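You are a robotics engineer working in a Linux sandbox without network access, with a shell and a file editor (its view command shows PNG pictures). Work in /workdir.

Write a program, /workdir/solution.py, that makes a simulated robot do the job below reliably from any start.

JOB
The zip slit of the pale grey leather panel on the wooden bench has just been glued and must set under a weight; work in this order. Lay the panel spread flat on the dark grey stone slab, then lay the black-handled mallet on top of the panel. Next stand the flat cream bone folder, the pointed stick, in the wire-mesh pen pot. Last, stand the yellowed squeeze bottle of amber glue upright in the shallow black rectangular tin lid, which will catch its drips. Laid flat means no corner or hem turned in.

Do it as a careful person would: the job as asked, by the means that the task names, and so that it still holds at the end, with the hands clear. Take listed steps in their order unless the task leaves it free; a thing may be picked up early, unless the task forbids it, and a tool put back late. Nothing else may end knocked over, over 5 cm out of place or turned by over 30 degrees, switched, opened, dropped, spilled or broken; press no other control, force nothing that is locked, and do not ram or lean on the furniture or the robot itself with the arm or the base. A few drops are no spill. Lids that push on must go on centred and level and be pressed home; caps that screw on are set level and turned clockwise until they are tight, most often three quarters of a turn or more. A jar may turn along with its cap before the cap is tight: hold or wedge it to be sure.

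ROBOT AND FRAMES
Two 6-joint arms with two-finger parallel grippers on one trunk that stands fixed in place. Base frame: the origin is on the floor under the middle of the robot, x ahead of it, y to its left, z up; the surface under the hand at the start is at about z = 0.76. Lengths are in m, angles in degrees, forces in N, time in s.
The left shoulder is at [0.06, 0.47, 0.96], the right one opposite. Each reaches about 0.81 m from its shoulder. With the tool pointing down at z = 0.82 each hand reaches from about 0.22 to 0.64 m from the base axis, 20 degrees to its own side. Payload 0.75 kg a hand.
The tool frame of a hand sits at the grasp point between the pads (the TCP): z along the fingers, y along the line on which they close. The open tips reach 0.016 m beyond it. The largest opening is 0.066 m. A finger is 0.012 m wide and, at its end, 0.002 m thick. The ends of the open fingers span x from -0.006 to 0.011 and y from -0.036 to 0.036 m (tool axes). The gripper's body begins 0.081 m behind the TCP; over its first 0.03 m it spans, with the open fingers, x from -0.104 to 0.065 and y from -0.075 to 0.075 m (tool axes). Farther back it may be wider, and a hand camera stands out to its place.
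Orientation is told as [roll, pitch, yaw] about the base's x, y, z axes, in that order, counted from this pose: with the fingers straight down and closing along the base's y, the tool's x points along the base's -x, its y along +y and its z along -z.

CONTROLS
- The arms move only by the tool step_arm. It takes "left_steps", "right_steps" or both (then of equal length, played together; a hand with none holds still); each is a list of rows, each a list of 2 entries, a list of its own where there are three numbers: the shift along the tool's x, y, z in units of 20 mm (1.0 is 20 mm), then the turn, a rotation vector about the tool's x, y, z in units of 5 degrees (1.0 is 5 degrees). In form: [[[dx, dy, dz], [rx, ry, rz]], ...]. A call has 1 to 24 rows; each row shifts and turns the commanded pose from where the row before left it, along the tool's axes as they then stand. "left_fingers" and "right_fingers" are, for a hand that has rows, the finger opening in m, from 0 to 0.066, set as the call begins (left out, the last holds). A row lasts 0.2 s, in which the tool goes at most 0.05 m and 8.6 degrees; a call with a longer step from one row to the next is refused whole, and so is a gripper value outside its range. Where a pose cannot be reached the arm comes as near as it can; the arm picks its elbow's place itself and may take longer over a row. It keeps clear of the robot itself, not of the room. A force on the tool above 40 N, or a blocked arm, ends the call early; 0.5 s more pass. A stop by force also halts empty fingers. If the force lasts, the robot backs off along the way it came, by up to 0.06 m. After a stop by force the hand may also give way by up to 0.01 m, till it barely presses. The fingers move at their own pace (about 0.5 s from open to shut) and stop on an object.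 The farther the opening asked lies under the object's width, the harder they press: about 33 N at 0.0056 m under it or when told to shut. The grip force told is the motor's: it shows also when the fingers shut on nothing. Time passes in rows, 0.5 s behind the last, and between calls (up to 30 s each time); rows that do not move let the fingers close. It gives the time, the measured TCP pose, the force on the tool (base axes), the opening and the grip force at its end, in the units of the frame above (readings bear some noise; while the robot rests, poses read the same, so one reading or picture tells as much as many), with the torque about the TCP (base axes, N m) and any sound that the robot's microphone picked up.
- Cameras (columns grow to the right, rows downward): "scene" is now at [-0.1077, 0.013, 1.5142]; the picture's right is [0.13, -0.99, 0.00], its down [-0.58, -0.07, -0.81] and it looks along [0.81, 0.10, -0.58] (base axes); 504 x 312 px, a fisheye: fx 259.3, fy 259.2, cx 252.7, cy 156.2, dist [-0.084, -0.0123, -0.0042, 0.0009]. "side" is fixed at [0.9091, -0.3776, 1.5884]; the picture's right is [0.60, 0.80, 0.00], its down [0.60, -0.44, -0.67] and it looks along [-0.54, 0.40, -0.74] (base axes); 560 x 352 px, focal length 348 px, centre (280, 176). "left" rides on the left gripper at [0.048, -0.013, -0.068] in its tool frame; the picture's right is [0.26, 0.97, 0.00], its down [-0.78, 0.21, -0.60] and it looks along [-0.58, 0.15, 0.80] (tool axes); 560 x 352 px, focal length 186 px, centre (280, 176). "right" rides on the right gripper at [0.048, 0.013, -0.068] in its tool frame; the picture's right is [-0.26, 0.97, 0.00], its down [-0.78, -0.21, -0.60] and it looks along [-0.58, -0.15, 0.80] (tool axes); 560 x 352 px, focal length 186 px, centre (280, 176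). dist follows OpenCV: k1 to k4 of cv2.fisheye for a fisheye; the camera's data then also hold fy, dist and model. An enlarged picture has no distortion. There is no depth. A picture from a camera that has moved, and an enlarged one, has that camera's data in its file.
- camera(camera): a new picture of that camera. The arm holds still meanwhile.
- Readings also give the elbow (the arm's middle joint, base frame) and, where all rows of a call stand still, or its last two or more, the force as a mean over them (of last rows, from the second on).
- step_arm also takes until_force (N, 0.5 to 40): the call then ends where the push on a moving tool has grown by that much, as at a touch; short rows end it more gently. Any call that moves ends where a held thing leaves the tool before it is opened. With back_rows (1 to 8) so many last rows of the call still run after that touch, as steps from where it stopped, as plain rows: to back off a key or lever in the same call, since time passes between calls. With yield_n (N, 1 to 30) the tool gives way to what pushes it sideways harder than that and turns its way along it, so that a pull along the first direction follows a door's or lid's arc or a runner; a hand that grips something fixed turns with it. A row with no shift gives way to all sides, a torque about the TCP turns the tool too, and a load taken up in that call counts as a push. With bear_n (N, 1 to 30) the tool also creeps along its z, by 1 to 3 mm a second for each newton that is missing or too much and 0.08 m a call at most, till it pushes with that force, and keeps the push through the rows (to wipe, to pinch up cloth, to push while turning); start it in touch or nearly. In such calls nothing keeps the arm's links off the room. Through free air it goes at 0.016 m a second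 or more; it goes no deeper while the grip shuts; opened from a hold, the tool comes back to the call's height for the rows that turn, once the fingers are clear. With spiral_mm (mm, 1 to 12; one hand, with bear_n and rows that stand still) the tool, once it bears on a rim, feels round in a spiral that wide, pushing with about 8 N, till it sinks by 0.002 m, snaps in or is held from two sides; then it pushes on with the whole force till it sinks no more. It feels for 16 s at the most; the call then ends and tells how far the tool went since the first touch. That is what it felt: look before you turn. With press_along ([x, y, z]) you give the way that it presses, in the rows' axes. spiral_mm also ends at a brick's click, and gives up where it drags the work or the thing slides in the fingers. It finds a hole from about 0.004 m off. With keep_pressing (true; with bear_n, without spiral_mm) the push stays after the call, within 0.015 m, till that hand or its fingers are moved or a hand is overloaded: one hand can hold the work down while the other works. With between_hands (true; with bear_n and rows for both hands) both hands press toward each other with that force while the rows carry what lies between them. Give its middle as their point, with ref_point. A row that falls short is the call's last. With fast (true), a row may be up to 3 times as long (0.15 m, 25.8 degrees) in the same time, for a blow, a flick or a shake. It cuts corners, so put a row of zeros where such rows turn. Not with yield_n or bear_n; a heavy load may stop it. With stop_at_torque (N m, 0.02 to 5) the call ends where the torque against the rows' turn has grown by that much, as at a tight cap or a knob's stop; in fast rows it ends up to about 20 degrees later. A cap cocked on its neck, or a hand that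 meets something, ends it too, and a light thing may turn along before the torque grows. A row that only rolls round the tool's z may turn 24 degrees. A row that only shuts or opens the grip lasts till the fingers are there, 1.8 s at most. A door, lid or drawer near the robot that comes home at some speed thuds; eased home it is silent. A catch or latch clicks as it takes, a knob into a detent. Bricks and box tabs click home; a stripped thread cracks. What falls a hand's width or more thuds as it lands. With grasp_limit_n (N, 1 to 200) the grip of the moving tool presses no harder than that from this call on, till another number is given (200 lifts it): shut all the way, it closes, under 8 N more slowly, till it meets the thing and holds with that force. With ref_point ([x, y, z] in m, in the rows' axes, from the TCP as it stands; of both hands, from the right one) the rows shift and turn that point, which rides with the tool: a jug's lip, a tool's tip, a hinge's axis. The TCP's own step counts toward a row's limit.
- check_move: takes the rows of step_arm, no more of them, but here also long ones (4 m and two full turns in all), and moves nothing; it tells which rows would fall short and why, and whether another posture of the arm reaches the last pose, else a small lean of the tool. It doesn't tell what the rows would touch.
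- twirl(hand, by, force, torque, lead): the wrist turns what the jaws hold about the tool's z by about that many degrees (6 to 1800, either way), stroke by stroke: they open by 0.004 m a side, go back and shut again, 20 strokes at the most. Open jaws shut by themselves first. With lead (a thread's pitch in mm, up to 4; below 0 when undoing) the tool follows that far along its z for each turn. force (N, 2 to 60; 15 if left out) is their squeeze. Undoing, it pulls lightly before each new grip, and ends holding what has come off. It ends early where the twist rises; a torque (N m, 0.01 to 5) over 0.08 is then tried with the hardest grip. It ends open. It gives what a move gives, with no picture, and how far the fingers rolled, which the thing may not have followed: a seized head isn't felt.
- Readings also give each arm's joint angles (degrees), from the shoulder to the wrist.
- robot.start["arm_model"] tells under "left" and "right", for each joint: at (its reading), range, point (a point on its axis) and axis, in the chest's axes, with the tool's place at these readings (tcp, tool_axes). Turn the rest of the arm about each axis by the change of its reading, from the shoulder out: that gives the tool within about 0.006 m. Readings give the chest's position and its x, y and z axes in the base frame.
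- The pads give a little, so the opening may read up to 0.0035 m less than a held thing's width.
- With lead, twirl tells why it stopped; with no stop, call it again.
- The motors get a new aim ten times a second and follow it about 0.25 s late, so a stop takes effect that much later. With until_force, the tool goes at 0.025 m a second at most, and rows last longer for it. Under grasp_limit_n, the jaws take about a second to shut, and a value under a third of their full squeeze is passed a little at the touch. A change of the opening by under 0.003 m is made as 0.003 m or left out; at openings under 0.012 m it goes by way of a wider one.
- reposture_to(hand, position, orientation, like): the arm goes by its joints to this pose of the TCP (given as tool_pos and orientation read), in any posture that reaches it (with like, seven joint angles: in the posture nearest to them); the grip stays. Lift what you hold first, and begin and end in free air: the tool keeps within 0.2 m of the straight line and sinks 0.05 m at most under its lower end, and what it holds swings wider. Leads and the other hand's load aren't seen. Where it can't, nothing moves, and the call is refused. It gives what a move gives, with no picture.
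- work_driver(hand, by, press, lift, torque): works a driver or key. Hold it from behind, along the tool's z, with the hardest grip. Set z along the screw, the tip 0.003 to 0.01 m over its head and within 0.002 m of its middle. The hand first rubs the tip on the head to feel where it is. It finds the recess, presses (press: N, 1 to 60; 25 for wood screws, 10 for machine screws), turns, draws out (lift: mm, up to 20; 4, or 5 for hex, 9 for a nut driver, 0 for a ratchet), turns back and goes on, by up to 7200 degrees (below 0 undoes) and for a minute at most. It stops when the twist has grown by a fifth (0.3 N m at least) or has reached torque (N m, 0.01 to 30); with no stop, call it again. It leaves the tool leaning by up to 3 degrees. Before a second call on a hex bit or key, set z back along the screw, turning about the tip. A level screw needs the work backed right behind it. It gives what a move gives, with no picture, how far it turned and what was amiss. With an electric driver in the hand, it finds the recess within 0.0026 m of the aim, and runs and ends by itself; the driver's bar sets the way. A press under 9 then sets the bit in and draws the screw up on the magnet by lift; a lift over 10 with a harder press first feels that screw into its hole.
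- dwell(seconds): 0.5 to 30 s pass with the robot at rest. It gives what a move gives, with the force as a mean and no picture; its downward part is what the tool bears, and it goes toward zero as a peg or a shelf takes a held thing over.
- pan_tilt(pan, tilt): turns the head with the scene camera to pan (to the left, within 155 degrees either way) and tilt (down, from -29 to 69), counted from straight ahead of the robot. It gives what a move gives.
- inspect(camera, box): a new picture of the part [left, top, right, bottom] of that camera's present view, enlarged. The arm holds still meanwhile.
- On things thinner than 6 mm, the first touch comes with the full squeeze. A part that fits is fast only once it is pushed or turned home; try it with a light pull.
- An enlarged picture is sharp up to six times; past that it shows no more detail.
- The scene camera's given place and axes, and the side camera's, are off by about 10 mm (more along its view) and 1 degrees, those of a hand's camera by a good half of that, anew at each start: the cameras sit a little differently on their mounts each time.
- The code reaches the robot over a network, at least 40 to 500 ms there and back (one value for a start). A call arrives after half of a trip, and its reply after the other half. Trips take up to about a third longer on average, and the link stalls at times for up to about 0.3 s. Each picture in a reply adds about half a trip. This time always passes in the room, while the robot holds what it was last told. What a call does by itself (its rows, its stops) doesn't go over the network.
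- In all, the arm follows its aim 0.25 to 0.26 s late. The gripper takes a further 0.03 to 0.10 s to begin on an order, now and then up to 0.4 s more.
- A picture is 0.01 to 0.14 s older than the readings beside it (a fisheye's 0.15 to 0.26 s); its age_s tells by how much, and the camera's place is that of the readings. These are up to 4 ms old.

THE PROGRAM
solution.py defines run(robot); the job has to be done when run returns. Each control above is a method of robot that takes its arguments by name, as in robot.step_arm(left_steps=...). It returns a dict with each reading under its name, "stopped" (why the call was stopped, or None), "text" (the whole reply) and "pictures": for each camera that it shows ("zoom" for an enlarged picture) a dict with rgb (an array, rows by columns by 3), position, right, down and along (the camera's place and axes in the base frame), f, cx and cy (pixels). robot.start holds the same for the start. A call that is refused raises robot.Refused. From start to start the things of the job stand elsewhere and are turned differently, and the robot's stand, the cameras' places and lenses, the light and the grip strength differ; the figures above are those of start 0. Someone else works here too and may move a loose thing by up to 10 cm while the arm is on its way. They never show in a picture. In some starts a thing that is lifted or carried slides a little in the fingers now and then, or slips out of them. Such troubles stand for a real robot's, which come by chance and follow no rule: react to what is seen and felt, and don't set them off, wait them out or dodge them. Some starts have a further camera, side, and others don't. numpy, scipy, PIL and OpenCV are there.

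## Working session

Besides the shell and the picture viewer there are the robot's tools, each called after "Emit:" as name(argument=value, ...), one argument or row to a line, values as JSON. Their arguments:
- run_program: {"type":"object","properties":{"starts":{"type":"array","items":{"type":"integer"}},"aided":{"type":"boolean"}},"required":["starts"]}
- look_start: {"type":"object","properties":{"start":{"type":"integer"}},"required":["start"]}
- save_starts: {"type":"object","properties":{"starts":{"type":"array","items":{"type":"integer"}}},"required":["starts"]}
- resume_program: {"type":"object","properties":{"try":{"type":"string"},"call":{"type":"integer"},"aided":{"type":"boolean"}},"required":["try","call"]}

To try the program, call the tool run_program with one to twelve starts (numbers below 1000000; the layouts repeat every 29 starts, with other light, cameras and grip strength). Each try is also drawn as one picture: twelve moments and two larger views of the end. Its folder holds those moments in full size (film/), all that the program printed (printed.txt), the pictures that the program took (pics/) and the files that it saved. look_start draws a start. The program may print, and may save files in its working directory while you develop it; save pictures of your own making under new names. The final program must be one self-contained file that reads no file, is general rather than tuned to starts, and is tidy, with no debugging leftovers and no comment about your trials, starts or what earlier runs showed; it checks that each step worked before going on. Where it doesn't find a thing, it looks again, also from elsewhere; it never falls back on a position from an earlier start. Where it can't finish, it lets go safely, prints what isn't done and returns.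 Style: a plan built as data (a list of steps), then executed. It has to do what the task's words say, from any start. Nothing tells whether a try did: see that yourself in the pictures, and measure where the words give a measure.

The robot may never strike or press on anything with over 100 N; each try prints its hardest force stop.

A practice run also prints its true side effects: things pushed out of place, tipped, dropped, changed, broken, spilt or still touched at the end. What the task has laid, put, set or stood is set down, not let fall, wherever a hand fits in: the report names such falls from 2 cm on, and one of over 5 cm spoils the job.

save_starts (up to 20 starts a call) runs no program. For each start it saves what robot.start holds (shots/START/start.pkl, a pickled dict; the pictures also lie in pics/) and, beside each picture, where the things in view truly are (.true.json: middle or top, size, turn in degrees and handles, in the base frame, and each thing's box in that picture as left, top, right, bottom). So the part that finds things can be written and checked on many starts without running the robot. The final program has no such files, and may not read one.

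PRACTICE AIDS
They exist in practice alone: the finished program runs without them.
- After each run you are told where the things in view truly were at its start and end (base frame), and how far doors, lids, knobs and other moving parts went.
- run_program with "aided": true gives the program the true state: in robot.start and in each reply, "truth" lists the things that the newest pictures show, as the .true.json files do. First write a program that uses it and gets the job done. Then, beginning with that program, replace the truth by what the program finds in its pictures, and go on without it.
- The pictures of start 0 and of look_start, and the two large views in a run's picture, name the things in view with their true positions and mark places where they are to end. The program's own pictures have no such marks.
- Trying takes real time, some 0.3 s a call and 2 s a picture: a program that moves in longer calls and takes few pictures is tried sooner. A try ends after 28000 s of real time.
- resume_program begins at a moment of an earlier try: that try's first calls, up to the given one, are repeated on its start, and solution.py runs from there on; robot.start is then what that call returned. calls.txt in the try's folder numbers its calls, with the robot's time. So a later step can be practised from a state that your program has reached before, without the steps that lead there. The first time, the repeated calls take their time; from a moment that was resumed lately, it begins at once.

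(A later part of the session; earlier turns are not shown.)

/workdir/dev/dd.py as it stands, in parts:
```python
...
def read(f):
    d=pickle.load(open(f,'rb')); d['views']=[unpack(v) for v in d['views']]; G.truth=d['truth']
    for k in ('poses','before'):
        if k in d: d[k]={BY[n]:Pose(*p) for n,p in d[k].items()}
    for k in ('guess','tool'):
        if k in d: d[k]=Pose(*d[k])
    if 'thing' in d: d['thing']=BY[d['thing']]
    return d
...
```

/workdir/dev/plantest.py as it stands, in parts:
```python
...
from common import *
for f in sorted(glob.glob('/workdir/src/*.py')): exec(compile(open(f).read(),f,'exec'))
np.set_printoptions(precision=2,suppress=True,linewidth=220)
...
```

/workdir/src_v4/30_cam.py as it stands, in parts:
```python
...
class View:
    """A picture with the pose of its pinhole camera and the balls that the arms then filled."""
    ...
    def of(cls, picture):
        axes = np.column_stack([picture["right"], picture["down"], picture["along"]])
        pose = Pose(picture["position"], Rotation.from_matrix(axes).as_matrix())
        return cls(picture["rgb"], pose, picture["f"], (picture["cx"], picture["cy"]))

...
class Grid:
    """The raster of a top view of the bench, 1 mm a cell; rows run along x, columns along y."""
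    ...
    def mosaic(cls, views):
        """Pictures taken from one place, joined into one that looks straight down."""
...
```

View /workdir/runs/043_start210/film.png

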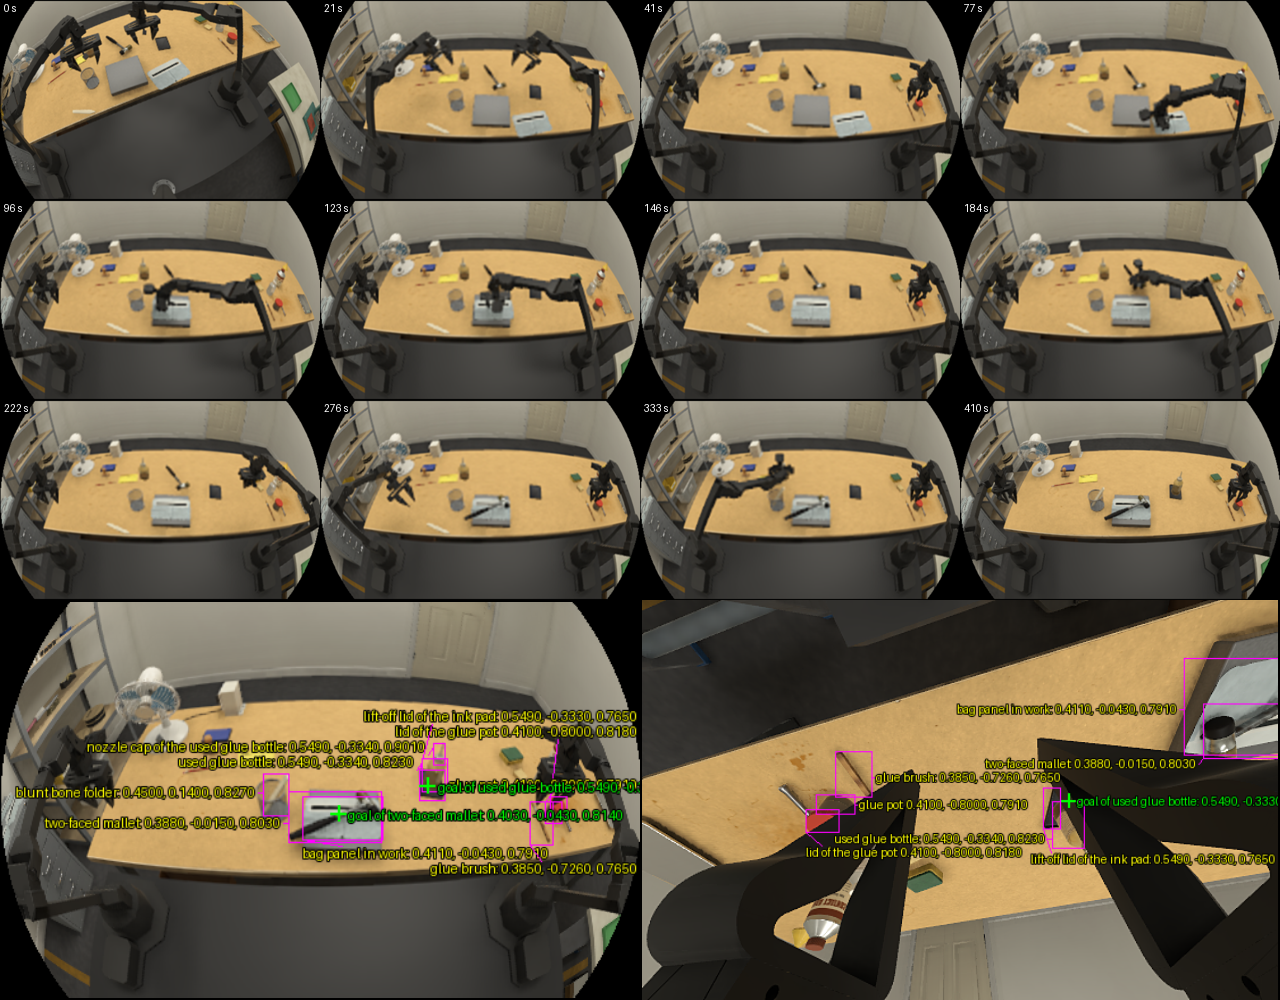

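```bash
cd /workdir && cat dev/ends.py; ls runs/043_start210 runs/043_start210/film; ls runs/043_start210/pics | tail -30
```

```text
exec(open('/workdir/dev/dd.py').read())
ims=[]
for r in sorted(sum([glob.glob('/workdir/runs/'+a) for a in sys.argv[1:]],[])):
    d=read(sorted(glob.glob(r+'/d*survey.pkl'))[-1]); im=detail(d['views'][0],SLAB,d['poses'][SLAB],size=330,dots=False,zoom=1.4)
    t=d['truth'][NAMES[PANEL]]; cv2.putText(im,r.split('start')[1]+' top %s'%t['top_z'],(4,16),0,.5,(0,0,255),1); ims.append(im)
while len(ims)%4: ims.append(0*ims[0])
cv2.imwrite('/workdir/dev/v.png',np.vstack([np.hstack(ims[i:i+4]) for i in range(0,len(ims),4)]))
runs/043_start210:
calls.txt
film
film.png
pics
printed.txt
solution.py

runs/043_start210/film:
00_0s.png
01_21s.png
02_41s.png
03_77s.png
04_96s.png
05_123s.png
06_146s.png
07_184s.png
08_222s.png
09_276s.png
10_333s.png
11_410s.png
420_zoom.json
420_zoom.png
421_zoom.json
421_zoom.png
422_zoom.json
422_zoom.png
426_zoom.json
426_zoom.png
427_right.json
427_right.png
428_zoom.json
428_zoom.png
429_right.json
429_right.png
437_zoom.json
437_zoom.png
438_zoom.json
438_zoom.png
439_zoom.json
439_zoom.png
440_zoom.json
440_zoom.png
441_zoom.json
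441_zoom.png
442_zoom.json
442_zoom.png
443_zoom.json
443_zoom.png
444_zoom.json
444_zoom.png
```

```bash
cd /workdir && cat runs/043_start210/pics/444_zoom.json; cat > dev/ends2.py <<'EOF'
import sys,glob,json,numpy as np,cv2
sys.path.insert(0,'/workdir')
exec(''.join(open(f).read() for f in sorted(glob.glob('/workdir/src/*.py'))))
def load(f):
    j=json.load(open(f[:-4]+'.json')); j['rgb']=cv2.imread(f)[...,::-1]; return View.of(j)
ims=[]
for r in sorted(sum([glob.glob('/workdir/runs/'+a) for a in sys.argv[2:]],[])):
    vs=[load(f) for f in sorted(glob.glob(r+'/pics/*_zoom.png'))[-8:]]
    m=np.uint8(np.clip(Grid.mosaic(vs).rgb,0,255))[...,::-1]
    m=m[0:640,130:1150][::-1,::-1]
    m=cv2.resize(m,None,fx=.76,fy=.76,interpolation=cv2.INTER_AREA)
    cv2.putText(m,r.split('start')[1],(4,20),0,.7,(0,0,255),2); ims.append(m)
while len(ims)%2: ims.append(0*ims[0])
cv2.imwrite(sys.argv[1],np.vstack([np.hstack(ims[i:i+2]) for i in range(0,len(ims),2)]))
EOF
python dev/ends2.py dev/e1.png '043_start20[0-5]' && python dev/ends2.py dev/e2.png '043_start20[6-9]' '043_start21*'
```

```text
{"position": [-0.1203, 0.0001, 1.4906], "right": [0.0008, -1.0, 0.0], "down": [-0.766, -0.0006, -0.6429], "along": [0.6429, 0.0005, -0.766], "f": 1192.7, "cx": 809.8, "cy": 396.3, "age_s": 0.237}
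```

View /workdir/dev/e1.png

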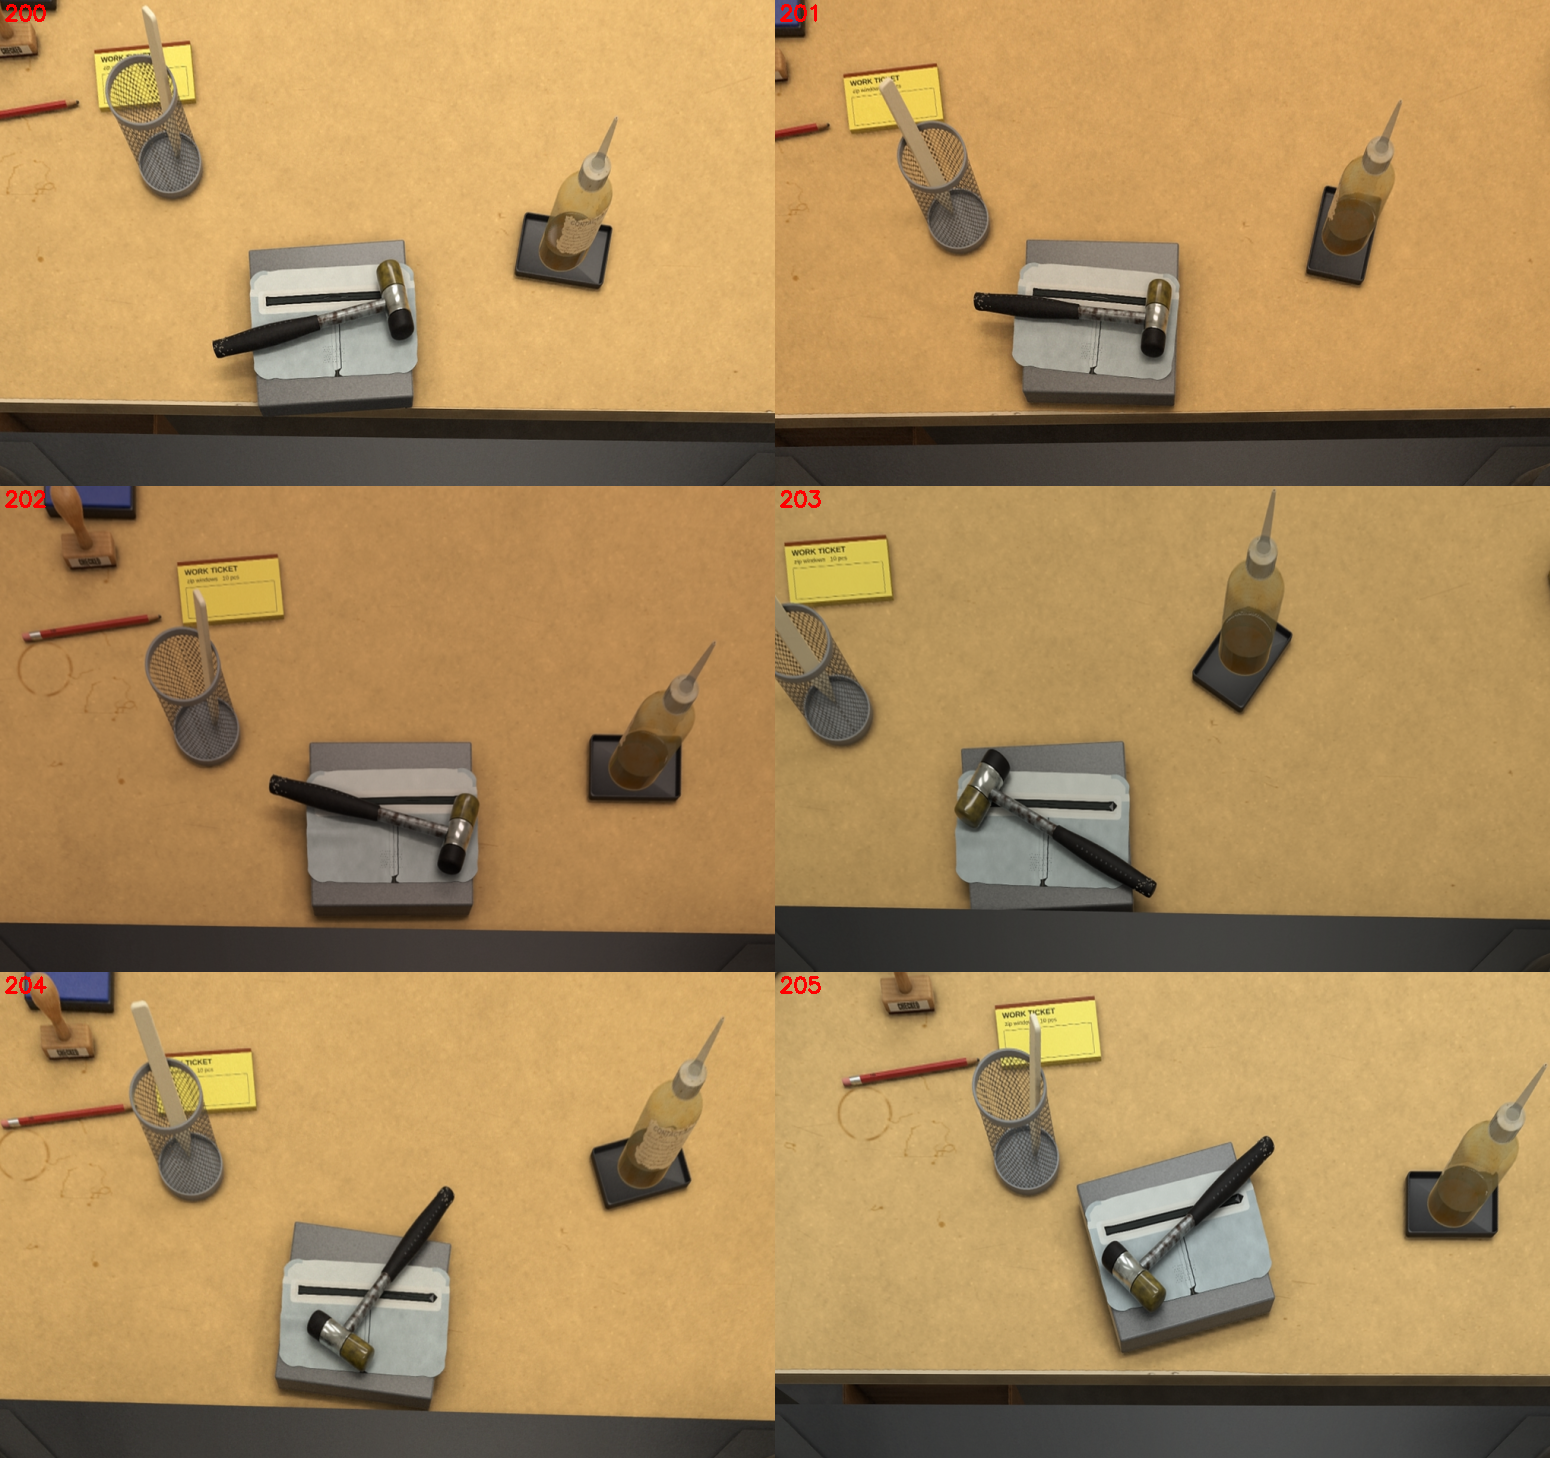

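View /workdir/dev/e2.png

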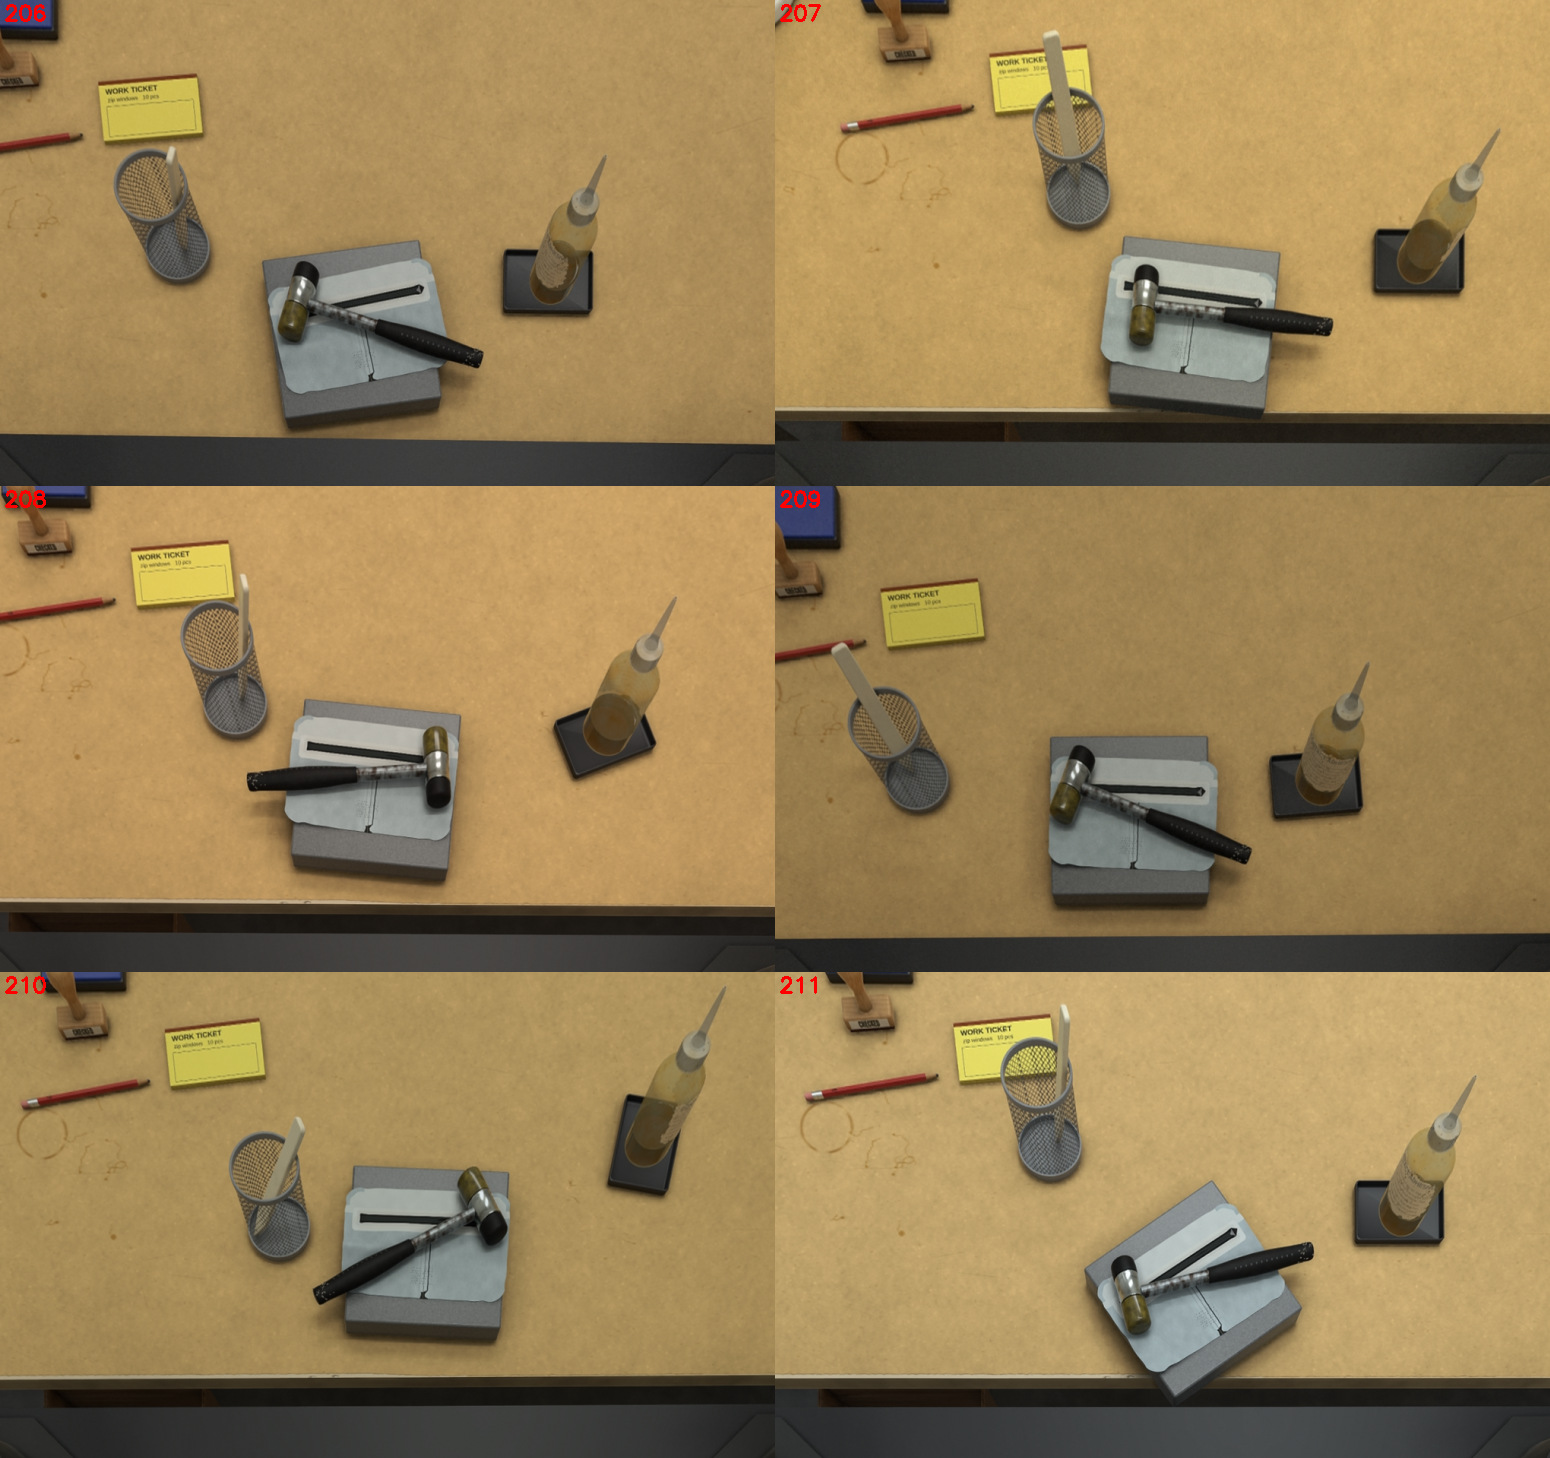

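Emit:
run_program(
  starts=[212,213,214,215,216,217,218,219,220,221,222,223],
  aided=false,
)

```text
start 212: the program ran to its end; ended at 238 s after 234 calls; force stops 0; side effects: none; picture: runs/044_start212/film.png
truly, at the start (base frame, m): bag panel in work middle [0.28, -0.317, 0.761], its own corners [[0.191, -0.234, 0.761], [0.222, -0.423, 0.762], [0.353, -0.402, 0.761], [0.322, -0.213, 0.761]], 100% lying open; granite slab top [0.35, -0.07, 0.789], turned -90.0 degrees; two-faced mallet middle [0.714, -0.247, 0.772], turned 71.0 degrees; blunt bone folder middle [0.307, 0.21, 0.763], turned -104.0 degrees; pen pot top [0.532, 0.144, 0.764], turned 74.0 degrees; used glue bottle middle [0.586, -0.086, 0.819], turned 38.0 degrees; ink pad lid top [0.399, -0.316, 0.764], turned 88.0 degrees; granite slab middle [0.35, -0.07, 0.775], turned -90.0 degrees; pen pot middle [0.532, 0.144, 0.809], turned 74.0 degrees; nozzle cap of the used glue bottle middle [0.586, -0.086, 0.898], turned 38.0 degrees; lift-off lid of the ink pad middle [0.399, -0.316, 0.765], turned 88.0 degrees; pad of work tickets middle [0.63, 0.185, 0.763], turned -84.0 degrees; pencil middle [0.58, 0.36, 0.764], turned -80.0 degrees
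truly, at the end (base frame, m): bag panel in work middle [0.352, -0.078, 0.791], its own corners [[0.279, 0.018, 0.79], [0.279, -0.174, 0.791], [0.411, -0.173, 0.791], [0.408, 0.019, 0.791]], 100% lying open; granite slab top [0.35, -0.07, 0.789], turned -90.0 degrees; two-faced mallet middle [0.328, -0.052, 0.803], turned -149.0 degrees; blunt bone folder middle [0.561, 0.136, 0.838], turned 160.0 degrees; pen pot top [0.535, 0.144, 0.764], turned 73.0 degrees; used glue bottle middle [0.398, -0.317, 0.823], turned -26.0 degrees; ink pad lid top [0.399, -0.316, 0.764], turned 88.0 degrees; nozzle cap of the used glue bottle middle [0.398, -0.317, 0.901], turned -26.0 degrees; lift-off lid of the ink pad middle [0.399, -0.316, 0.765], turned 88.0 degrees; glue brush middle [0.335, -0.776, 0.765], turned -87.0 degrees; lid of the glue pot middle [0.36, -0.85, 0.818], turned -90.0 degrees
truly, parts that move: drying fan vanes turns from 0 (shut) to 180 (open) degrees: 0 at the start, 0 to 0 on the way, 0 at the end
The job is done.

start 213: the program ran to its end; ended at 337 s after 320 calls; force stops 0; side effects: none; picture: runs/044_start213/film.png
truly, at the start (base frame, m): bag panel in work middle [0.28, -0.217, 0.761], its own corners [[0.191, -0.134, 0.761], [0.222, -0.323, 0.762], [0.353, -0.302, 0.761], [0.322, -0.113, 0.761]], 100% lying open; granite slab top [0.334, 0.027, 0.789], turned -115.0 degrees; two-faced mallet middle [0.565, -0.253, 0.772], turned 3.0 degrees; blunt bone folder middle [0.319, 0.208, 0.763], turned -15.0 degrees; pen pot top [0.404, 0.318, 0.764], turned 171.0 degrees; used glue bottle middle [0.658, 0.085, 0.819], turned 169.0 degrees; ink pad lid top [0.402, -0.299, 0.764], turned 84.0 degrees; granite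 slab middle [0.334, 0.027, 0.775], turned -115.0 degrees; lift-off lid of the ink pad middle [0.402, -0.299, 0.765], turned 84.0 degrees; pen pot middle [0.404, 0.318, 0.809], turned 171.0 degrees; nozzle cap of the used glue bottle middle [0.658, 0.085, 0.898], turned 169.0 degrees
truly, at the end (base frame, m): bag panel in work middle [0.344, 0.015, 0.791], its own corners [[0.319, 0.133, 0.793], [0.235, -0.039, 0.791], [0.355, -0.097, 0.791], [0.438, 0.076, 0.791]], 100% lying open; granite slab top [0.334, 0.027, 0.789], turned -115.0 degrees; two-faced mallet middle [0.309, 0.0, 0.803], turned -45.0 degrees; blunt bone folder middle [0.407, 0.291, 0.837], turned 84.0 degrees; pen pot top [0.404, 0.318, 0.764], turned 171.0 degrees; used glue bottle middle [0.404, -0.301, 0.823], turned 127.0 degrees; ink pad lid top [0.402, -0.299, 0.764], turned 84.0 degrees; nozzle cap of the used glue bottle middle [0.404, -0.301, 0.901], turned 127.0 degrees; glue brush middle [0.335, -0.676, 0.765], turned -87.0 degrees; pen pot middle [0.404, 0.318, 0.809], turned 171.0 degrees; lid of the glue pot middle [0.36, -0.75, 0.818], turned -90.0 degrees; lift-off lid of the ink pad middle [0.402, -0.299, 0.765], turned 84.0 degrees; glue pot middle [0.36, -0.75, 0.791], turned -90.0 degrees; nozzle cap of the new glue bottle middle [0.5, -0.75, 0.898], turned -70.0 degrees; new glue bottle middle [0.5, -0.75, 0.819], turned -70.0 degrees; steel star stamp middle [0.33, -0.819, 0.767], turned -90.0 degrees
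The job is done.

start 214: the program ran to its end; ended at 333 s after 258 calls; force stops 0; side effects: none; picture: runs/044_start214/film.png
truly, at the start (base frame, m): bag panel in work middle [0.33, -0.267, 0.761], its own corners [[0.241, -0.184, 0.761], [0.272, -0.373, 0.762], [0.403, -0.352, 0.761], [0.372, -0.163, 0.761]], 100% lying open; granite slab top [0.36, -0.015, 0.789], turned -83.0 degrees; two-faced mallet middle [0.686, -0.239, 0.772], turned 35.0 degrees; blunt bone folder middle [0.316, 0.165, 0.763], turned 8.0 degrees; pen pot top [0.5, 0.283, 0.764], turned 132.0 degrees; used glue bottle middle [0.579, 0.033, 0.819], turned -105.0 degrees; ink pad lid top [0.5, -0.32, 0.764], turned 5.0 degrees; granite slab middle [0.36, -0.015, 0.775], turned -83.0 degrees; nozzle cap of the used glue bottle middle [0.579, 0.033, 0.898], turned -105.0 degrees; pen pot middle [0.5, 0.283, 0.809], turned 132.0 degrees; lift-off lid of the ink pad middle [0.5, -0.32, 0.765], turned 5.0 degrees; pad of work tickets middle [0.68, 0.235, 0.763], turned -84.0 degrees
truly, at the end (base frame, m): bag panel in work middle [0.369, -0.028, 0.791], its own corners [[0.282, 0.056, 0.795], [0.309, -0.134, 0.79], [0.44, -0.114, 0.791], [0.412, 0.076, 0.791]], 100% lying open; granite slab top [0.36, -0.015, 0.789], turned -83.0 degrees; two-faced mallet middle [0.353, -0.059, 0.803], turned -11.0 degrees; blunt bone folder middle [0.502, 0.255, 0.838], turned 75.0 degrees; pen pot top [0.5, 0.283, 0.764], turned 132.0 degrees; used glue bottle middle [0.503, -0.317, 0.823], turned 161.0 degrees; ink pad lid top [0.5, -0.32, 0.764], turned 5.0 degrees; nozzle cap of the used glue bottle middle [0.503, -0.317, 0.901], turned 161.0 degrees; glue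 brush middle [0.385, -0.726, 0.765], turned -87.0 degrees; lid of the glue pot middle [0.41, -0.8, 0.818], turned -90.0 degrees; lift-off lid of the ink pad middle [0.5, -0.32, 0.765], turned 5.0 degrees; pen pot middle [0.5, 0.283, 0.809], turned 132.0 degrees; glue pot middle [0.41, -0.8, 0.791], turned -90.0 degrees
While trying to stand the folder in the pen pot: the folder is no longer where it was.
The job is done.

start 215: the program ran to its end; ended at 279 s after 290 calls; force stops 0; side effects: none; picture: runs/044_start215/film.png
truly, at the start (base frame, m): bag panel in work middle [0.33, -0.317, 0.761], its own corners [[0.241, -0.234, 0.761], [0.272, -0.423, 0.762], [0.403, -0.402, 0.761], [0.372, -0.213, 0.761]], 100% lying open; granite slab top [0.359, -0.082, 0.789], turned 90.0 degrees; two-faced mallet middle [0.686, -0.127, 0.772], turned 90.0 degrees; blunt bone folder middle [0.354, 0.112, 0.763], turned 70.0 degrees; pen pot top [0.496, 0.22, 0.764], turned 100.0 degrees; used glue bottle middle [0.645, 0.071, 0.819], turned -45.0 degrees; ink pad lid top [0.468, -0.312, 0.764], turned 85.0 degrees; granite slab middle [0.359, -0.082, 0.775], turned 90.0 degrees; lift-off lid of the ink pad middle [0.468, -0.312, 0.765], turned 85.0 degrees; pen pot middle [0.496, 0.22, 0.809], turned 100.0 degrees; nozzle cap of the used glue bottle middle [0.645, 0.071, 0.898], turned -45.0 degrees
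truly, at the end (base frame, m): bag panel in work middle [0.366, -0.089, 0.791], its own corners [[0.29, 0.005, 0.791], [0.295, -0.187, 0.791], [0.427, -0.183, 0.791], [0.419, 0.009, 0.791]], 100% lying open; granite slab top [0.359, -0.082, 0.789], turned 90.0 degrees; two-faced mallet middle [0.315, -0.058, 0.803], turned -127.0 degrees; blunt bone folder middle [0.484, 0.196, 0.837], turned 69.0 degrees; pen pot top [0.496, 0.22, 0.764], turned 100.0 degrees; used glue bottle middle [0.469, -0.315, 0.823], turned -48.0 degrees; ink pad lid top [0.468, -0.312, 0.764], turned 85.0 degrees; nozzle cap of the used glue bottle middle [0.469, -0.315, 0.901], turned -48.0 degrees; lift-off lid of the ink pad middle [0.468, -0.312, 0.765], turned 85.0 degrees; glue brush middle [0.385, -0.776, 0.765], turned -87.0 degrees
truly, parts that move: drying fan vanes turns from 0 (shut) to 180 (open) degrees: 0 at the start, 0 to 0 on the way, 0 at the end
The job is done.

start 216: the program ran to its end; ended at 403 s after 324 calls; force stops 0; side effects: none; picture: runs/044_start216/film.png
truly, at the start (base frame, m): bag panel in work middle [0.33, -0.267, 0.761], its own corners [[0.241, -0.184, 0.761], [0.272, -0.373, 0.762], [0.403, -0.352, 0.761], [0.372, -0.163, 0.761]], 100% lying open; granite slab top [0.42, 0.022, 0.789], turned 88.0 degrees; two-faced mallet middle [0.631, -0.142, 0.772], turned 172.0 degrees; blunt bone folder middle [0.34, 0.301, 0.763], turned -115.0 degrees; pen pot top [0.52, 0.219, 0.764], turned -41.0 degrees; used glue bottle middle [0.662, 0.107, 0.819], turned -78.0 degrees; ink pad lid top [0.555, -0.366, 0.764], turned 136.0 degrees; granite slab middle [0.42, 0.022, 0.775], turned 88.0 degrees; pen pot middle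 [0.52, 0.219, 0.809], turned -41.0 degrees; nozzle cap of the used glue bottle middle [0.662, 0.107, 0.898], turned -78.0 degrees; pad of work tickets middle [0.68, 0.235, 0.763], turned -84.0 degrees
truly, at the end (base frame, m): bag panel in work middle [0.425, 0.029, 0.791], its own corners [[0.35, 0.124, 0.791], [0.352, -0.067, 0.791], [0.484, -0.066, 0.791], [0.482, 0.126, 0.791]], 100% lying open; granite slab top [0.42, 0.022, 0.789], turned 88.0 degrees; two-faced mallet middle [0.411, 0.056, 0.803], turned -169.0 degrees; blunt bone folder middle [0.527, 0.193, 0.838], turned 103.0 degrees; pen pot top [0.52, 0.219, 0.764], turned -41.0 degrees; used glue bottle middle [0.557, -0.372, 0.823], turned 148.0 degrees; ink pad lid top [0.555, -0.366, 0.764], turned 136.0 degrees; nozzle cap of the used glue bottle middle [0.557, -0.372, 0.901], turned 148.0 degrees; glue brush middle [0.385, -0.726, 0.765], turned -87.0 degrees; lid of the glue pot middle [0.41, -0.8, 0.818], turned -90.0 degrees; glue pot middle [0.41, -0.8, 0.791], turned -90.0 degrees; lift-off lid of the ink pad middle [0.555, -0.366, 0.765], turned 136.0 degrees
The job is done.

start 217: the program ran to its end; ended at 309 s after 280 calls; force stops 0; side effects: none; picture: runs/044_start217/film.png
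truly, at the start (base frame, m): bag panel in work middle [0.33, -0.217, 0.761], its own corners [[0.241, -0.134, 0.761], [0.272, -0.323, 0.762], [0.403, -0.302, 0.761], [0.372, -0.113, 0.761]], 100% lying open; granite slab top [0.401, 0.009, 0.789], turned -88.0 degrees; two-faced mallet middle [0.678, -0.161, 0.772], turned 14.0 degrees; blunt bone folder middle [0.331, 0.145, 0.763], turned 7.0 degrees; pen pot top [0.524, 0.27, 0.764], turned 180.0 degrees; used glue bottle middle [0.612, 0.051, 0.819], turned 10.0 degrees; ink pad lid top [0.464, -0.193, 0.764], turned -89.0 degrees; lift-off lid of the ink pad middle [0.464, -0.193, 0.765], turned -89.0 degrees; granite slab middle [0.401, 0.009, 0.775], turned -88.0 degrees; nozzle cap of the used glue bottle middle [0.612, 0.051, 0.898], turned 10.0 degrees; pen pot middle [0.524, 0.27, 0.809], turned 180.0 degrees; pad of work tickets middle [0.68, 0.285, 0.763], turned -84.0 degrees
truly, at the end (base frame, m): bag panel in work middle [0.411, -0.004, 0.791], its own corners [[0.344, 0.096, 0.795], [0.331, -0.095, 0.791], [0.463, -0.104, 0.791], [0.474, 0.087, 0.792]], 100% lying open; granite slab top [0.401, 0.009, 0.789], turned -88.0 degrees; two-faced mallet middle [0.375, -0.044, 0.803], turned -32.0 degrees; blunt bone folder middle [0.538, 0.248, 0.837], turned 122.0 degrees; pen pot top [0.524, 0.27, 0.764], turned 180.0 degrees; used glue bottle middle [0.463, -0.189, 0.823], turned -63.0 degrees; ink pad lid top [0.464, -0.193, 0.764], turned -89.0 degrees; glue brush middle [0.385, -0.676, 0.765], turned -87.0 degrees; lid of the glue pot middle [0.41, -0.75, 0.818], turned -90.0 degrees; glue pot middle [0.41, -0.75, 0.791], turned -90.0 degrees; nozzle cap of the used glue bottle middle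 [0.463, -0.189, 0.901], turned -63.0 degrees; nozzle cap of the new glue bottle middle [0.55, -0.75, 0.898], turned -70.0 degrees; pen pot middle [0.524, 0.27, 0.809], turned 180.0 degrees; steel star stamp middle [0.38, -0.819, 0.767], turned -90.0 degrees
The job is done.

start 218: the program ran to its end; ended at 315 s after 269 calls; force stops 0; side effects: none; picture: runs/044_start218/film.png
truly, at the start (base frame, m): bag panel in work middle [0.28, -0.317, 0.761], its own corners [[0.191, -0.234, 0.761], [0.222, -0.423, 0.762], [0.353, -0.402, 0.761], [0.322, -0.213, 0.761]], 100% lying open; granite slab top [0.351, -0.024, 0.789], turned -110.0 degrees; two-faced mallet middle [0.62, -0.372, 0.772], turned 46.0 degrees; blunt bone folder middle [0.265, 0.244, 0.763], turned 145.0 degrees; pen pot top [0.416, 0.177, 0.764], turned -175.0 degrees; used glue bottle middle [0.558, 0.008, 0.819], turned 152.0 degrees; ink pad lid top [0.421, -0.369, 0.764], turned 102.0 degrees; nozzle cap of the used glue bottle middle [0.558, 0.008, 0.898], turned 152.0 degrees; granite slab middle [0.351, -0.024, 0.775], turned -110.0 degrees; pen pot middle [0.416, 0.177, 0.809], turned -175.0 degrees; lift-off lid of the ink pad middle [0.421, -0.369, 0.765], turned 102.0 degrees; pad of work tickets middle [0.63, 0.185, 0.763], turned -84.0 degrees
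truly, at the end (base frame, m): bag panel in work middle [0.357, -0.029, 0.791], its own corners [[0.318, 0.086, 0.795], [0.256, -0.095, 0.791], [0.381, -0.138, 0.791], [0.442, 0.044, 0.792]], 100% lying open; granite slab top [0.351, -0.024, 0.789], turned -110.0 degrees; two-faced mallet middle [0.308, -0.059, 0.803], turned -48.0 degrees; blunt bone folder middle [0.442, 0.193, 0.838], turned -133.0 degrees; pen pot top [0.418, 0.177, 0.764], turned -175.0 degrees; used glue bottle middle [0.419, -0.371, 0.823], turned 52.0 degrees; ink pad lid top [0.421, -0.369, 0.764], turned 102.0 degrees; nozzle cap of the used glue bottle middle [0.419, -0.371, 0.901], turned 52.0 degrees; lift-off lid of the ink pad middle [0.421, -0.369, 0.765], turned 102.0 degrees; glue brush middle [0.335, -0.776, 0.765], turned -87.0 degrees; lid of the glue pot middle [0.36, -0.85, 0.818], turned -90.0 degrees; pen pot middle [0.418, 0.177, 0.809], turned -175.0 degrees
truly, parts that move: drying fan vanes turns from 0 (shut) to 180 (open) degrees: 0 at the start, 0 to 0 on the way, 0 at the end
The job is done.

start 219: the program ran to its end; ended at 248 s after 241 calls; force stops 0; side effects: none; picture: runs/044_start219/film.png
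truly, at the start (base frame, m): bag panel in work middle [0.28, -0.317, 0.761], its own corners [[0.191, -0.234, 0.761], [0.222, -0.423, 0.762], [0.353, -0.402, 0.761], [0.322, -0.213, 0.761]], 100% lying open; granite slab top [0.318, -0.079, 0.789], turned 180.0 degrees; two-faced mallet middle [0.591, -0.186, 0.772], turned 130.0 degrees; blunt bone folder middle [0.28, 0.096, 0.763], turned 30.0 degrees; pen pot top [0.41, 0.23, 0.764], turned 178.0 degrees; used glue bottle middle [0.476, 0.086, 0.819], turned 109.0 degrees; ink pad lid top [0.415, -0.33, 0.764], turned -90.0 degrees; nozzle cap of the used glue bottle middle [0.476, 0.086, 0.898], turned 109.0 degrees; granite slab middle [0.318, -0.079, 0.775], turned 180.0 degrees; pen pot middle [0.41, 0.23, 0.809], turned 178.0 degrees; lift-off lid of the ink pad middle [0.415, -0.33, 0.765], turned -90.0 degrees; pad of work tickets middle [0.63, 0.185, 0.763], turned -84.0 degrees
truly, at the end (base frame, m): bag panel in work middle [0.324, -0.078, 0.791], its own corners [[0.25, 0.018, 0.795], [0.249, -0.174, 0.791], [0.381, -0.174, 0.791], [0.381, 0.018, 0.792]], 100% lying open; granite slab top [0.318, -0.079, 0.789], turned 180.0 degrees; two-faced mallet middle [0.304, -0.128, 0.803], turned -9.0 degrees; blunt bone folder middle [0.401, 0.206, 0.837], turned 60.0 degrees; pen pot top [0.41, 0.23, 0.764], turned 178.0 degrees; used glue bottle middle [0.416, -0.329, 0.823], turned 10.0 degrees; ink pad lid top [0.415, -0.33, 0.764], turned -90.0 degrees; nozzle cap of the used glue bottle middle [0.416, -0.329, 0.901], turned 10.0 degrees; lift-off lid of the ink pad middle [0.415, -0.33, 0.765], turned -90.0 degrees; glue brush middle [0.335, -0.776, 0.765], turned -87.0 degrees; pen pot middle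 [0.41, 0.23, 0.809], turned 178.0 degrees; lid of the glue pot middle [0.36, -0.85, 0.818], turned -90.0 degrees
truly, parts that move: drying fan vanes turns from 0 (shut) to 180 (open) degrees: 0 at the start, 0 to 0 on the way, 0 at the end
The job is done.

start 220: the program ran to its end; ended at 346 s after 342 calls; force stops 0; side effects: none; picture: runs/044_start220/film.png
truly, at the start (base frame, m): bag panel in work middle [0.33, -0.217, 0.761], its own corners [[0.241, -0.134, 0.761], [0.272, -0.323, 0.762], [0.403, -0.302, 0.761], [0.372, -0.113, 0.761]], 100% lying open; granite slab top [0.358, 0.102, 0.789], turned -160.0 degrees; two-faced mallet middle [0.674, -0.053, 0.772], turned 89.0 degrees; blunt bone folder middle [0.437, 0.259, 0.763], turned 2.0 degrees; pen pot top [0.456, 0.339, 0.764], turned 160.0 degrees; used glue bottle middle [0.558, 0.266, 0.819], turned -85.0 degrees; ink pad lid top [0.542, -0.32, 0.764], turned 109.0 degrees; nozzle cap of the used glue bottle middle [0.558, 0.266, 0.898], turned -85.0 degrees; pen pot middle [0.456, 0.339, 0.809], turned 160.0 degrees; granite slab middle [0.358, 0.102, 0.775], turned -160.0 degrees; lift-off lid of the ink pad middle [0.542, -0.32, 0.765], turned 109.0 degrees; pad of work tickets middle [0.68, 0.285, 0.763], turned -84.0 degrees
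truly, at the end (base frame, m): bag panel in work middle [0.357, 0.103, 0.791], its own corners [[0.262, 0.177, 0.791], [0.309, -0.009, 0.791], [0.437, 0.025, 0.791], [0.387, 0.21, 0.791]], 100% lying open; granite slab top [0.358, 0.102, 0.789], turned -160.0 degrees; two-faced mallet middle [0.332, 0.126, 0.803], turned -146.0 degrees; blunt bone folder middle [0.477, 0.322, 0.837], turned 139.0 degrees; pen pot top [0.456, 0.339, 0.764], turned 160.0 degrees; used glue bottle middle [0.542, -0.326, 0.823], turned 127.0 degrees; ink pad lid top [0.542, -0.32, 0.764], turned 109.0 degrees; glue brush middle [0.385, -0.676, 0.765], turned -87.0 degrees; pen pot middle [0.456, 0.339, 0.809], turned 160.0 degrees; lid of the glue pot middle [0.41, -0.75, 0.818], turned -90.0 degrees; nozzle cap of the used glue bottle middle [0.542, -0.326, 0.901], turned 127.0 degrees; glue pot middle [0.41, -0.75, 0.791], turned -90.0 degrees; nozzle cap of the new glue bottle middle [0.55, -0.75, 0.898], turned -70.0 degrees; steel star stamp middle [0.38, -0.819, 0.767], turned -90.0 degrees
While trying to lay the mallet on the panel: stopped in row 4 (right hand): the held thing left the tool.
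While trying to lay the mallet on the panel: stopped in row 4 (right hand): the held thing left the tool.
The job is done.

start 221: the program ran to its end; ended at 396 s after 302 calls; force stops 0; side effects: none; picture: runs/044_start221/film.png
truly, at the start (base frame, m): bag panel in work middle [0.33, -0.267, 0.761], its own corners [[0.241, -0.184, 0.761], [0.272, -0.373, 0.762], [0.403, -0.352, 0.761], [0.372, -0.163, 0.761]], 100% lying open; granite slab top [0.361, 0.001, 0.789], turned 13.0 degrees; two-faced mallet middle [0.675, -0.25, 0.772], turned 82.0 degrees; blunt bone folder middle [0.336, 0.291, 0.763], turned 174.0 degrees; pen pot top [0.559, 0.216, 0.764], turned 54.0 degrees; used glue bottle middle [0.581, 0.069, 0.819], turned 66.0 degrees; ink pad lid top [0.465, -0.28, 0.764], turned -90.0 degrees; granite slab middle [0.361, 0.001, 0.775], turned 13.0 degrees; nozzle cap of the used glue bottle middle [0.581, 0.069, 0.898], turned 66.0 degrees; pen pot middle [0.559, 0.216, 0.809], turned 54.0 degrees; lift-off lid of the ink pad middle [0.465, -0.28, 0.765], turned -90.0 degrees; pad of work tickets middle [0.68, 0.235, 0.763], turned -84.0 degrees
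truly, at the end (base frame, m): bag panel in work middle [0.374, 0.008, 0.791], its own corners [[0.286, 0.089, 0.791], [0.32, -0.1, 0.791], [0.45, -0.074, 0.791], [0.41, 0.113, 0.791]], 100% lying open; granite slab top [0.361, 0.001, 0.789], turned 13.0 degrees; two-faced mallet middle [0.35, 0.033, 0.803], turned -148.0 degrees; blunt bone folder middle [0.561, 0.222, 0.827], turned -18.0 degrees; pen pot top [0.564, 0.217, 0.764], turned 58.0 degrees; used glue bottle middle [0.468, -0.279, 0.823], turned -25.0 degrees; ink pad lid top [0.465, -0.28, 0.764], turned -90.0 degrees; nozzle cap of the used glue bottle middle [0.468, -0.279, 0.901], turned -25.0 degrees; glue brush middle [0.385, -0.726, 0.765], turned -87.0 degrees; lid of the glue pot middle [0.41, -0.8, 0.818], turned -90.0 degrees; lift-off lid of the ink pad middle [0.465, -0.28, 0.765], turned -90.0 degrees; glue pot middle [0.41, -0.8, 0.791], turned -90.0 degrees
While trying to bring the panel onto the slab: stopped in row 4 (right hand): the held thing left the tool.
The job is done.

start 222: the program ran to its end; ended at 343 s after 241 calls; force stops 0; side effects: none; picture: runs/044_start222/film.png
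truly, at the start (base frame, m): bag panel in work middle [0.33, -0.317, 0.761], its own corners [[0.241, -0.234, 0.761], [0.272, -0.423, 0.762], [0.403, -0.402, 0.761], [0.372, -0.213, 0.761]], 100% lying open; granite slab top [0.324, -0.1, 0.789], turned 3.0 degrees; two-faced mallet middle [0.75, -0.316, 0.772], turned 70.0 degrees; blunt bone folder middle [0.425, 0.185, 0.763], turned 176.0 degrees; pen pot top [0.441, 0.085, 0.764], turned 113.0 degrees; used glue bottle middle [0.606, -0.036, 0.819], turned -171.0 degrees; ink pad lid top [0.448, -0.32, 0.764], turned 87.0 degrees; pen pot middle [0.441, 0.085, 0.809], turned 113.0 degrees; granite slab middle [0.324, -0.1, 0.775], turned 3.0 degrees; nozzle cap of the used glue bottle middle [0.606, -0.036, 0.898], turned -171.0 degrees; lift-off lid of the ink pad middle [0.448, -0.32, 0.765], turned 87.0 degrees; pad of work tickets middle [0.68, 0.185, 0.763], turned -84.0 degrees
truly, at the end (base frame, m): bag panel in work middle [0.328, -0.1, 0.791], its own corners [[0.251, -0.007, 0.791], [0.257, -0.199, 0.791], [0.39, -0.193, 0.791], [0.381, -0.002, 0.791]], 100% lying open; granite slab top [0.324, -0.1, 0.789], turned 3.0 degrees; two-faced mallet middle [0.309, -0.071, 0.803], turned -158.0 degrees; blunt bone folder middle [0.462, 0.103, 0.838], turned -134.0 degrees; pen pot top [0.441, 0.085, 0.764], turned 113.0 degrees; used glue bottle middle [0.447, -0.322, 0.823], turned 83.0 degrees; ink pad lid top [0.448, -0.32, 0.764], turned 87.0 degrees; nozzle cap of the used glue bottle middle [0.447, -0.322, 0.901], turned 83.0 degrees; lift-off lid of the ink pad middle [0.448, -0.32, 0.765], turned 87.0 degrees; glue brush middle [0.385, -0.776, 0.765], turned -87.0 degrees; lid of the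 glue pot middle [0.41, -0.85, 0.818], turned -90.0 degrees
truly, parts that move: drying fan vanes turns from 0 (shut) to 180 (open) degrees: 0 at the start, 0 to 0 on the way, 0 at the end
The job is done.

start 223: the program ran to its end; ended at 259 s after 248 calls; force stops 3, the hardest at 40 N; side effects: none; picture: runs/044_start223/film.png
truly, at the start (base frame, m): bag panel in work middle [0.33, -0.317, 0.761], its own corners [[0.241, -0.234, 0.761], [0.272, -0.423, 0.762], [0.403, -0.402, 0.761], [0.372, -0.213, 0.761]], 100% lying open; granite slab top [0.339, -0.082, 0.789], turned -171.0 degrees; two-faced mallet middle [0.587, -0.421, 0.772], turned -4.0 degrees; blunt bone folder middle [0.377, 0.2, 0.763], turned -92.0 degrees; pen pot top [0.465, 0.116, 0.764], turned -102.0 degrees; used glue bottle middle [0.578, 0.022, 0.819], turned 142.0 degrees; ink pad lid top [0.465, -0.33, 0.764], turned -90.0 degrees; granite slab middle [0.339, -0.082, 0.775], turned -171.0 degrees; pen pot middle [0.465, 0.116, 0.809], turned -102.0 degrees; lift-off lid of the ink pad middle [0.465, -0.33, 0.765], turned -90.0 degrees; nozzle cap of the used glue bottle middle [0.578, 0.022, 0.898], turned 142.0 degrees
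truly, at the end (base frame, m): bag panel in work middle [0.343, -0.079, 0.791], its own corners [[0.258, 0.007, 0.792], [0.281, -0.183, 0.791], [0.413, -0.167, 0.791], [0.388, 0.023, 0.791]], 100% lying open; granite slab top [0.339, -0.082, 0.789], turned -171.0 degrees; two-faced mallet middle [0.327, -0.109, 0.803], turned -13.0 degrees; blunt bone folder middle [0.494, 0.108, 0.838], turned 156.0 degrees; pen pot top [0.468, 0.116, 0.764], turned -101.0 degrees; used glue bottle middle [0.464, -0.329, 0.823], turned 79.0 degrees; ink pad lid top [0.466, -0.33, 0.764], turned -90.0 degrees; nozzle cap of the used glue bottle middle [0.464, -0.329, 0.901], turned 79.0 degrees; lift-off lid of the ink pad middle [0.466, -0.33, 0.765], turned -90.0 degrees; glue brush middle [0.385, -0.776, 0.765], turned -87.0 degrees; lid of the glue pot middle [0.41, -0.85, 0.818], turned -90.0 degrees
truly, parts that move: drying fan vanes turns from 0 (shut) to 180 (open) degrees: 0 at the start, 0 to 0 on the way, 0 at the end
The job is done.
```

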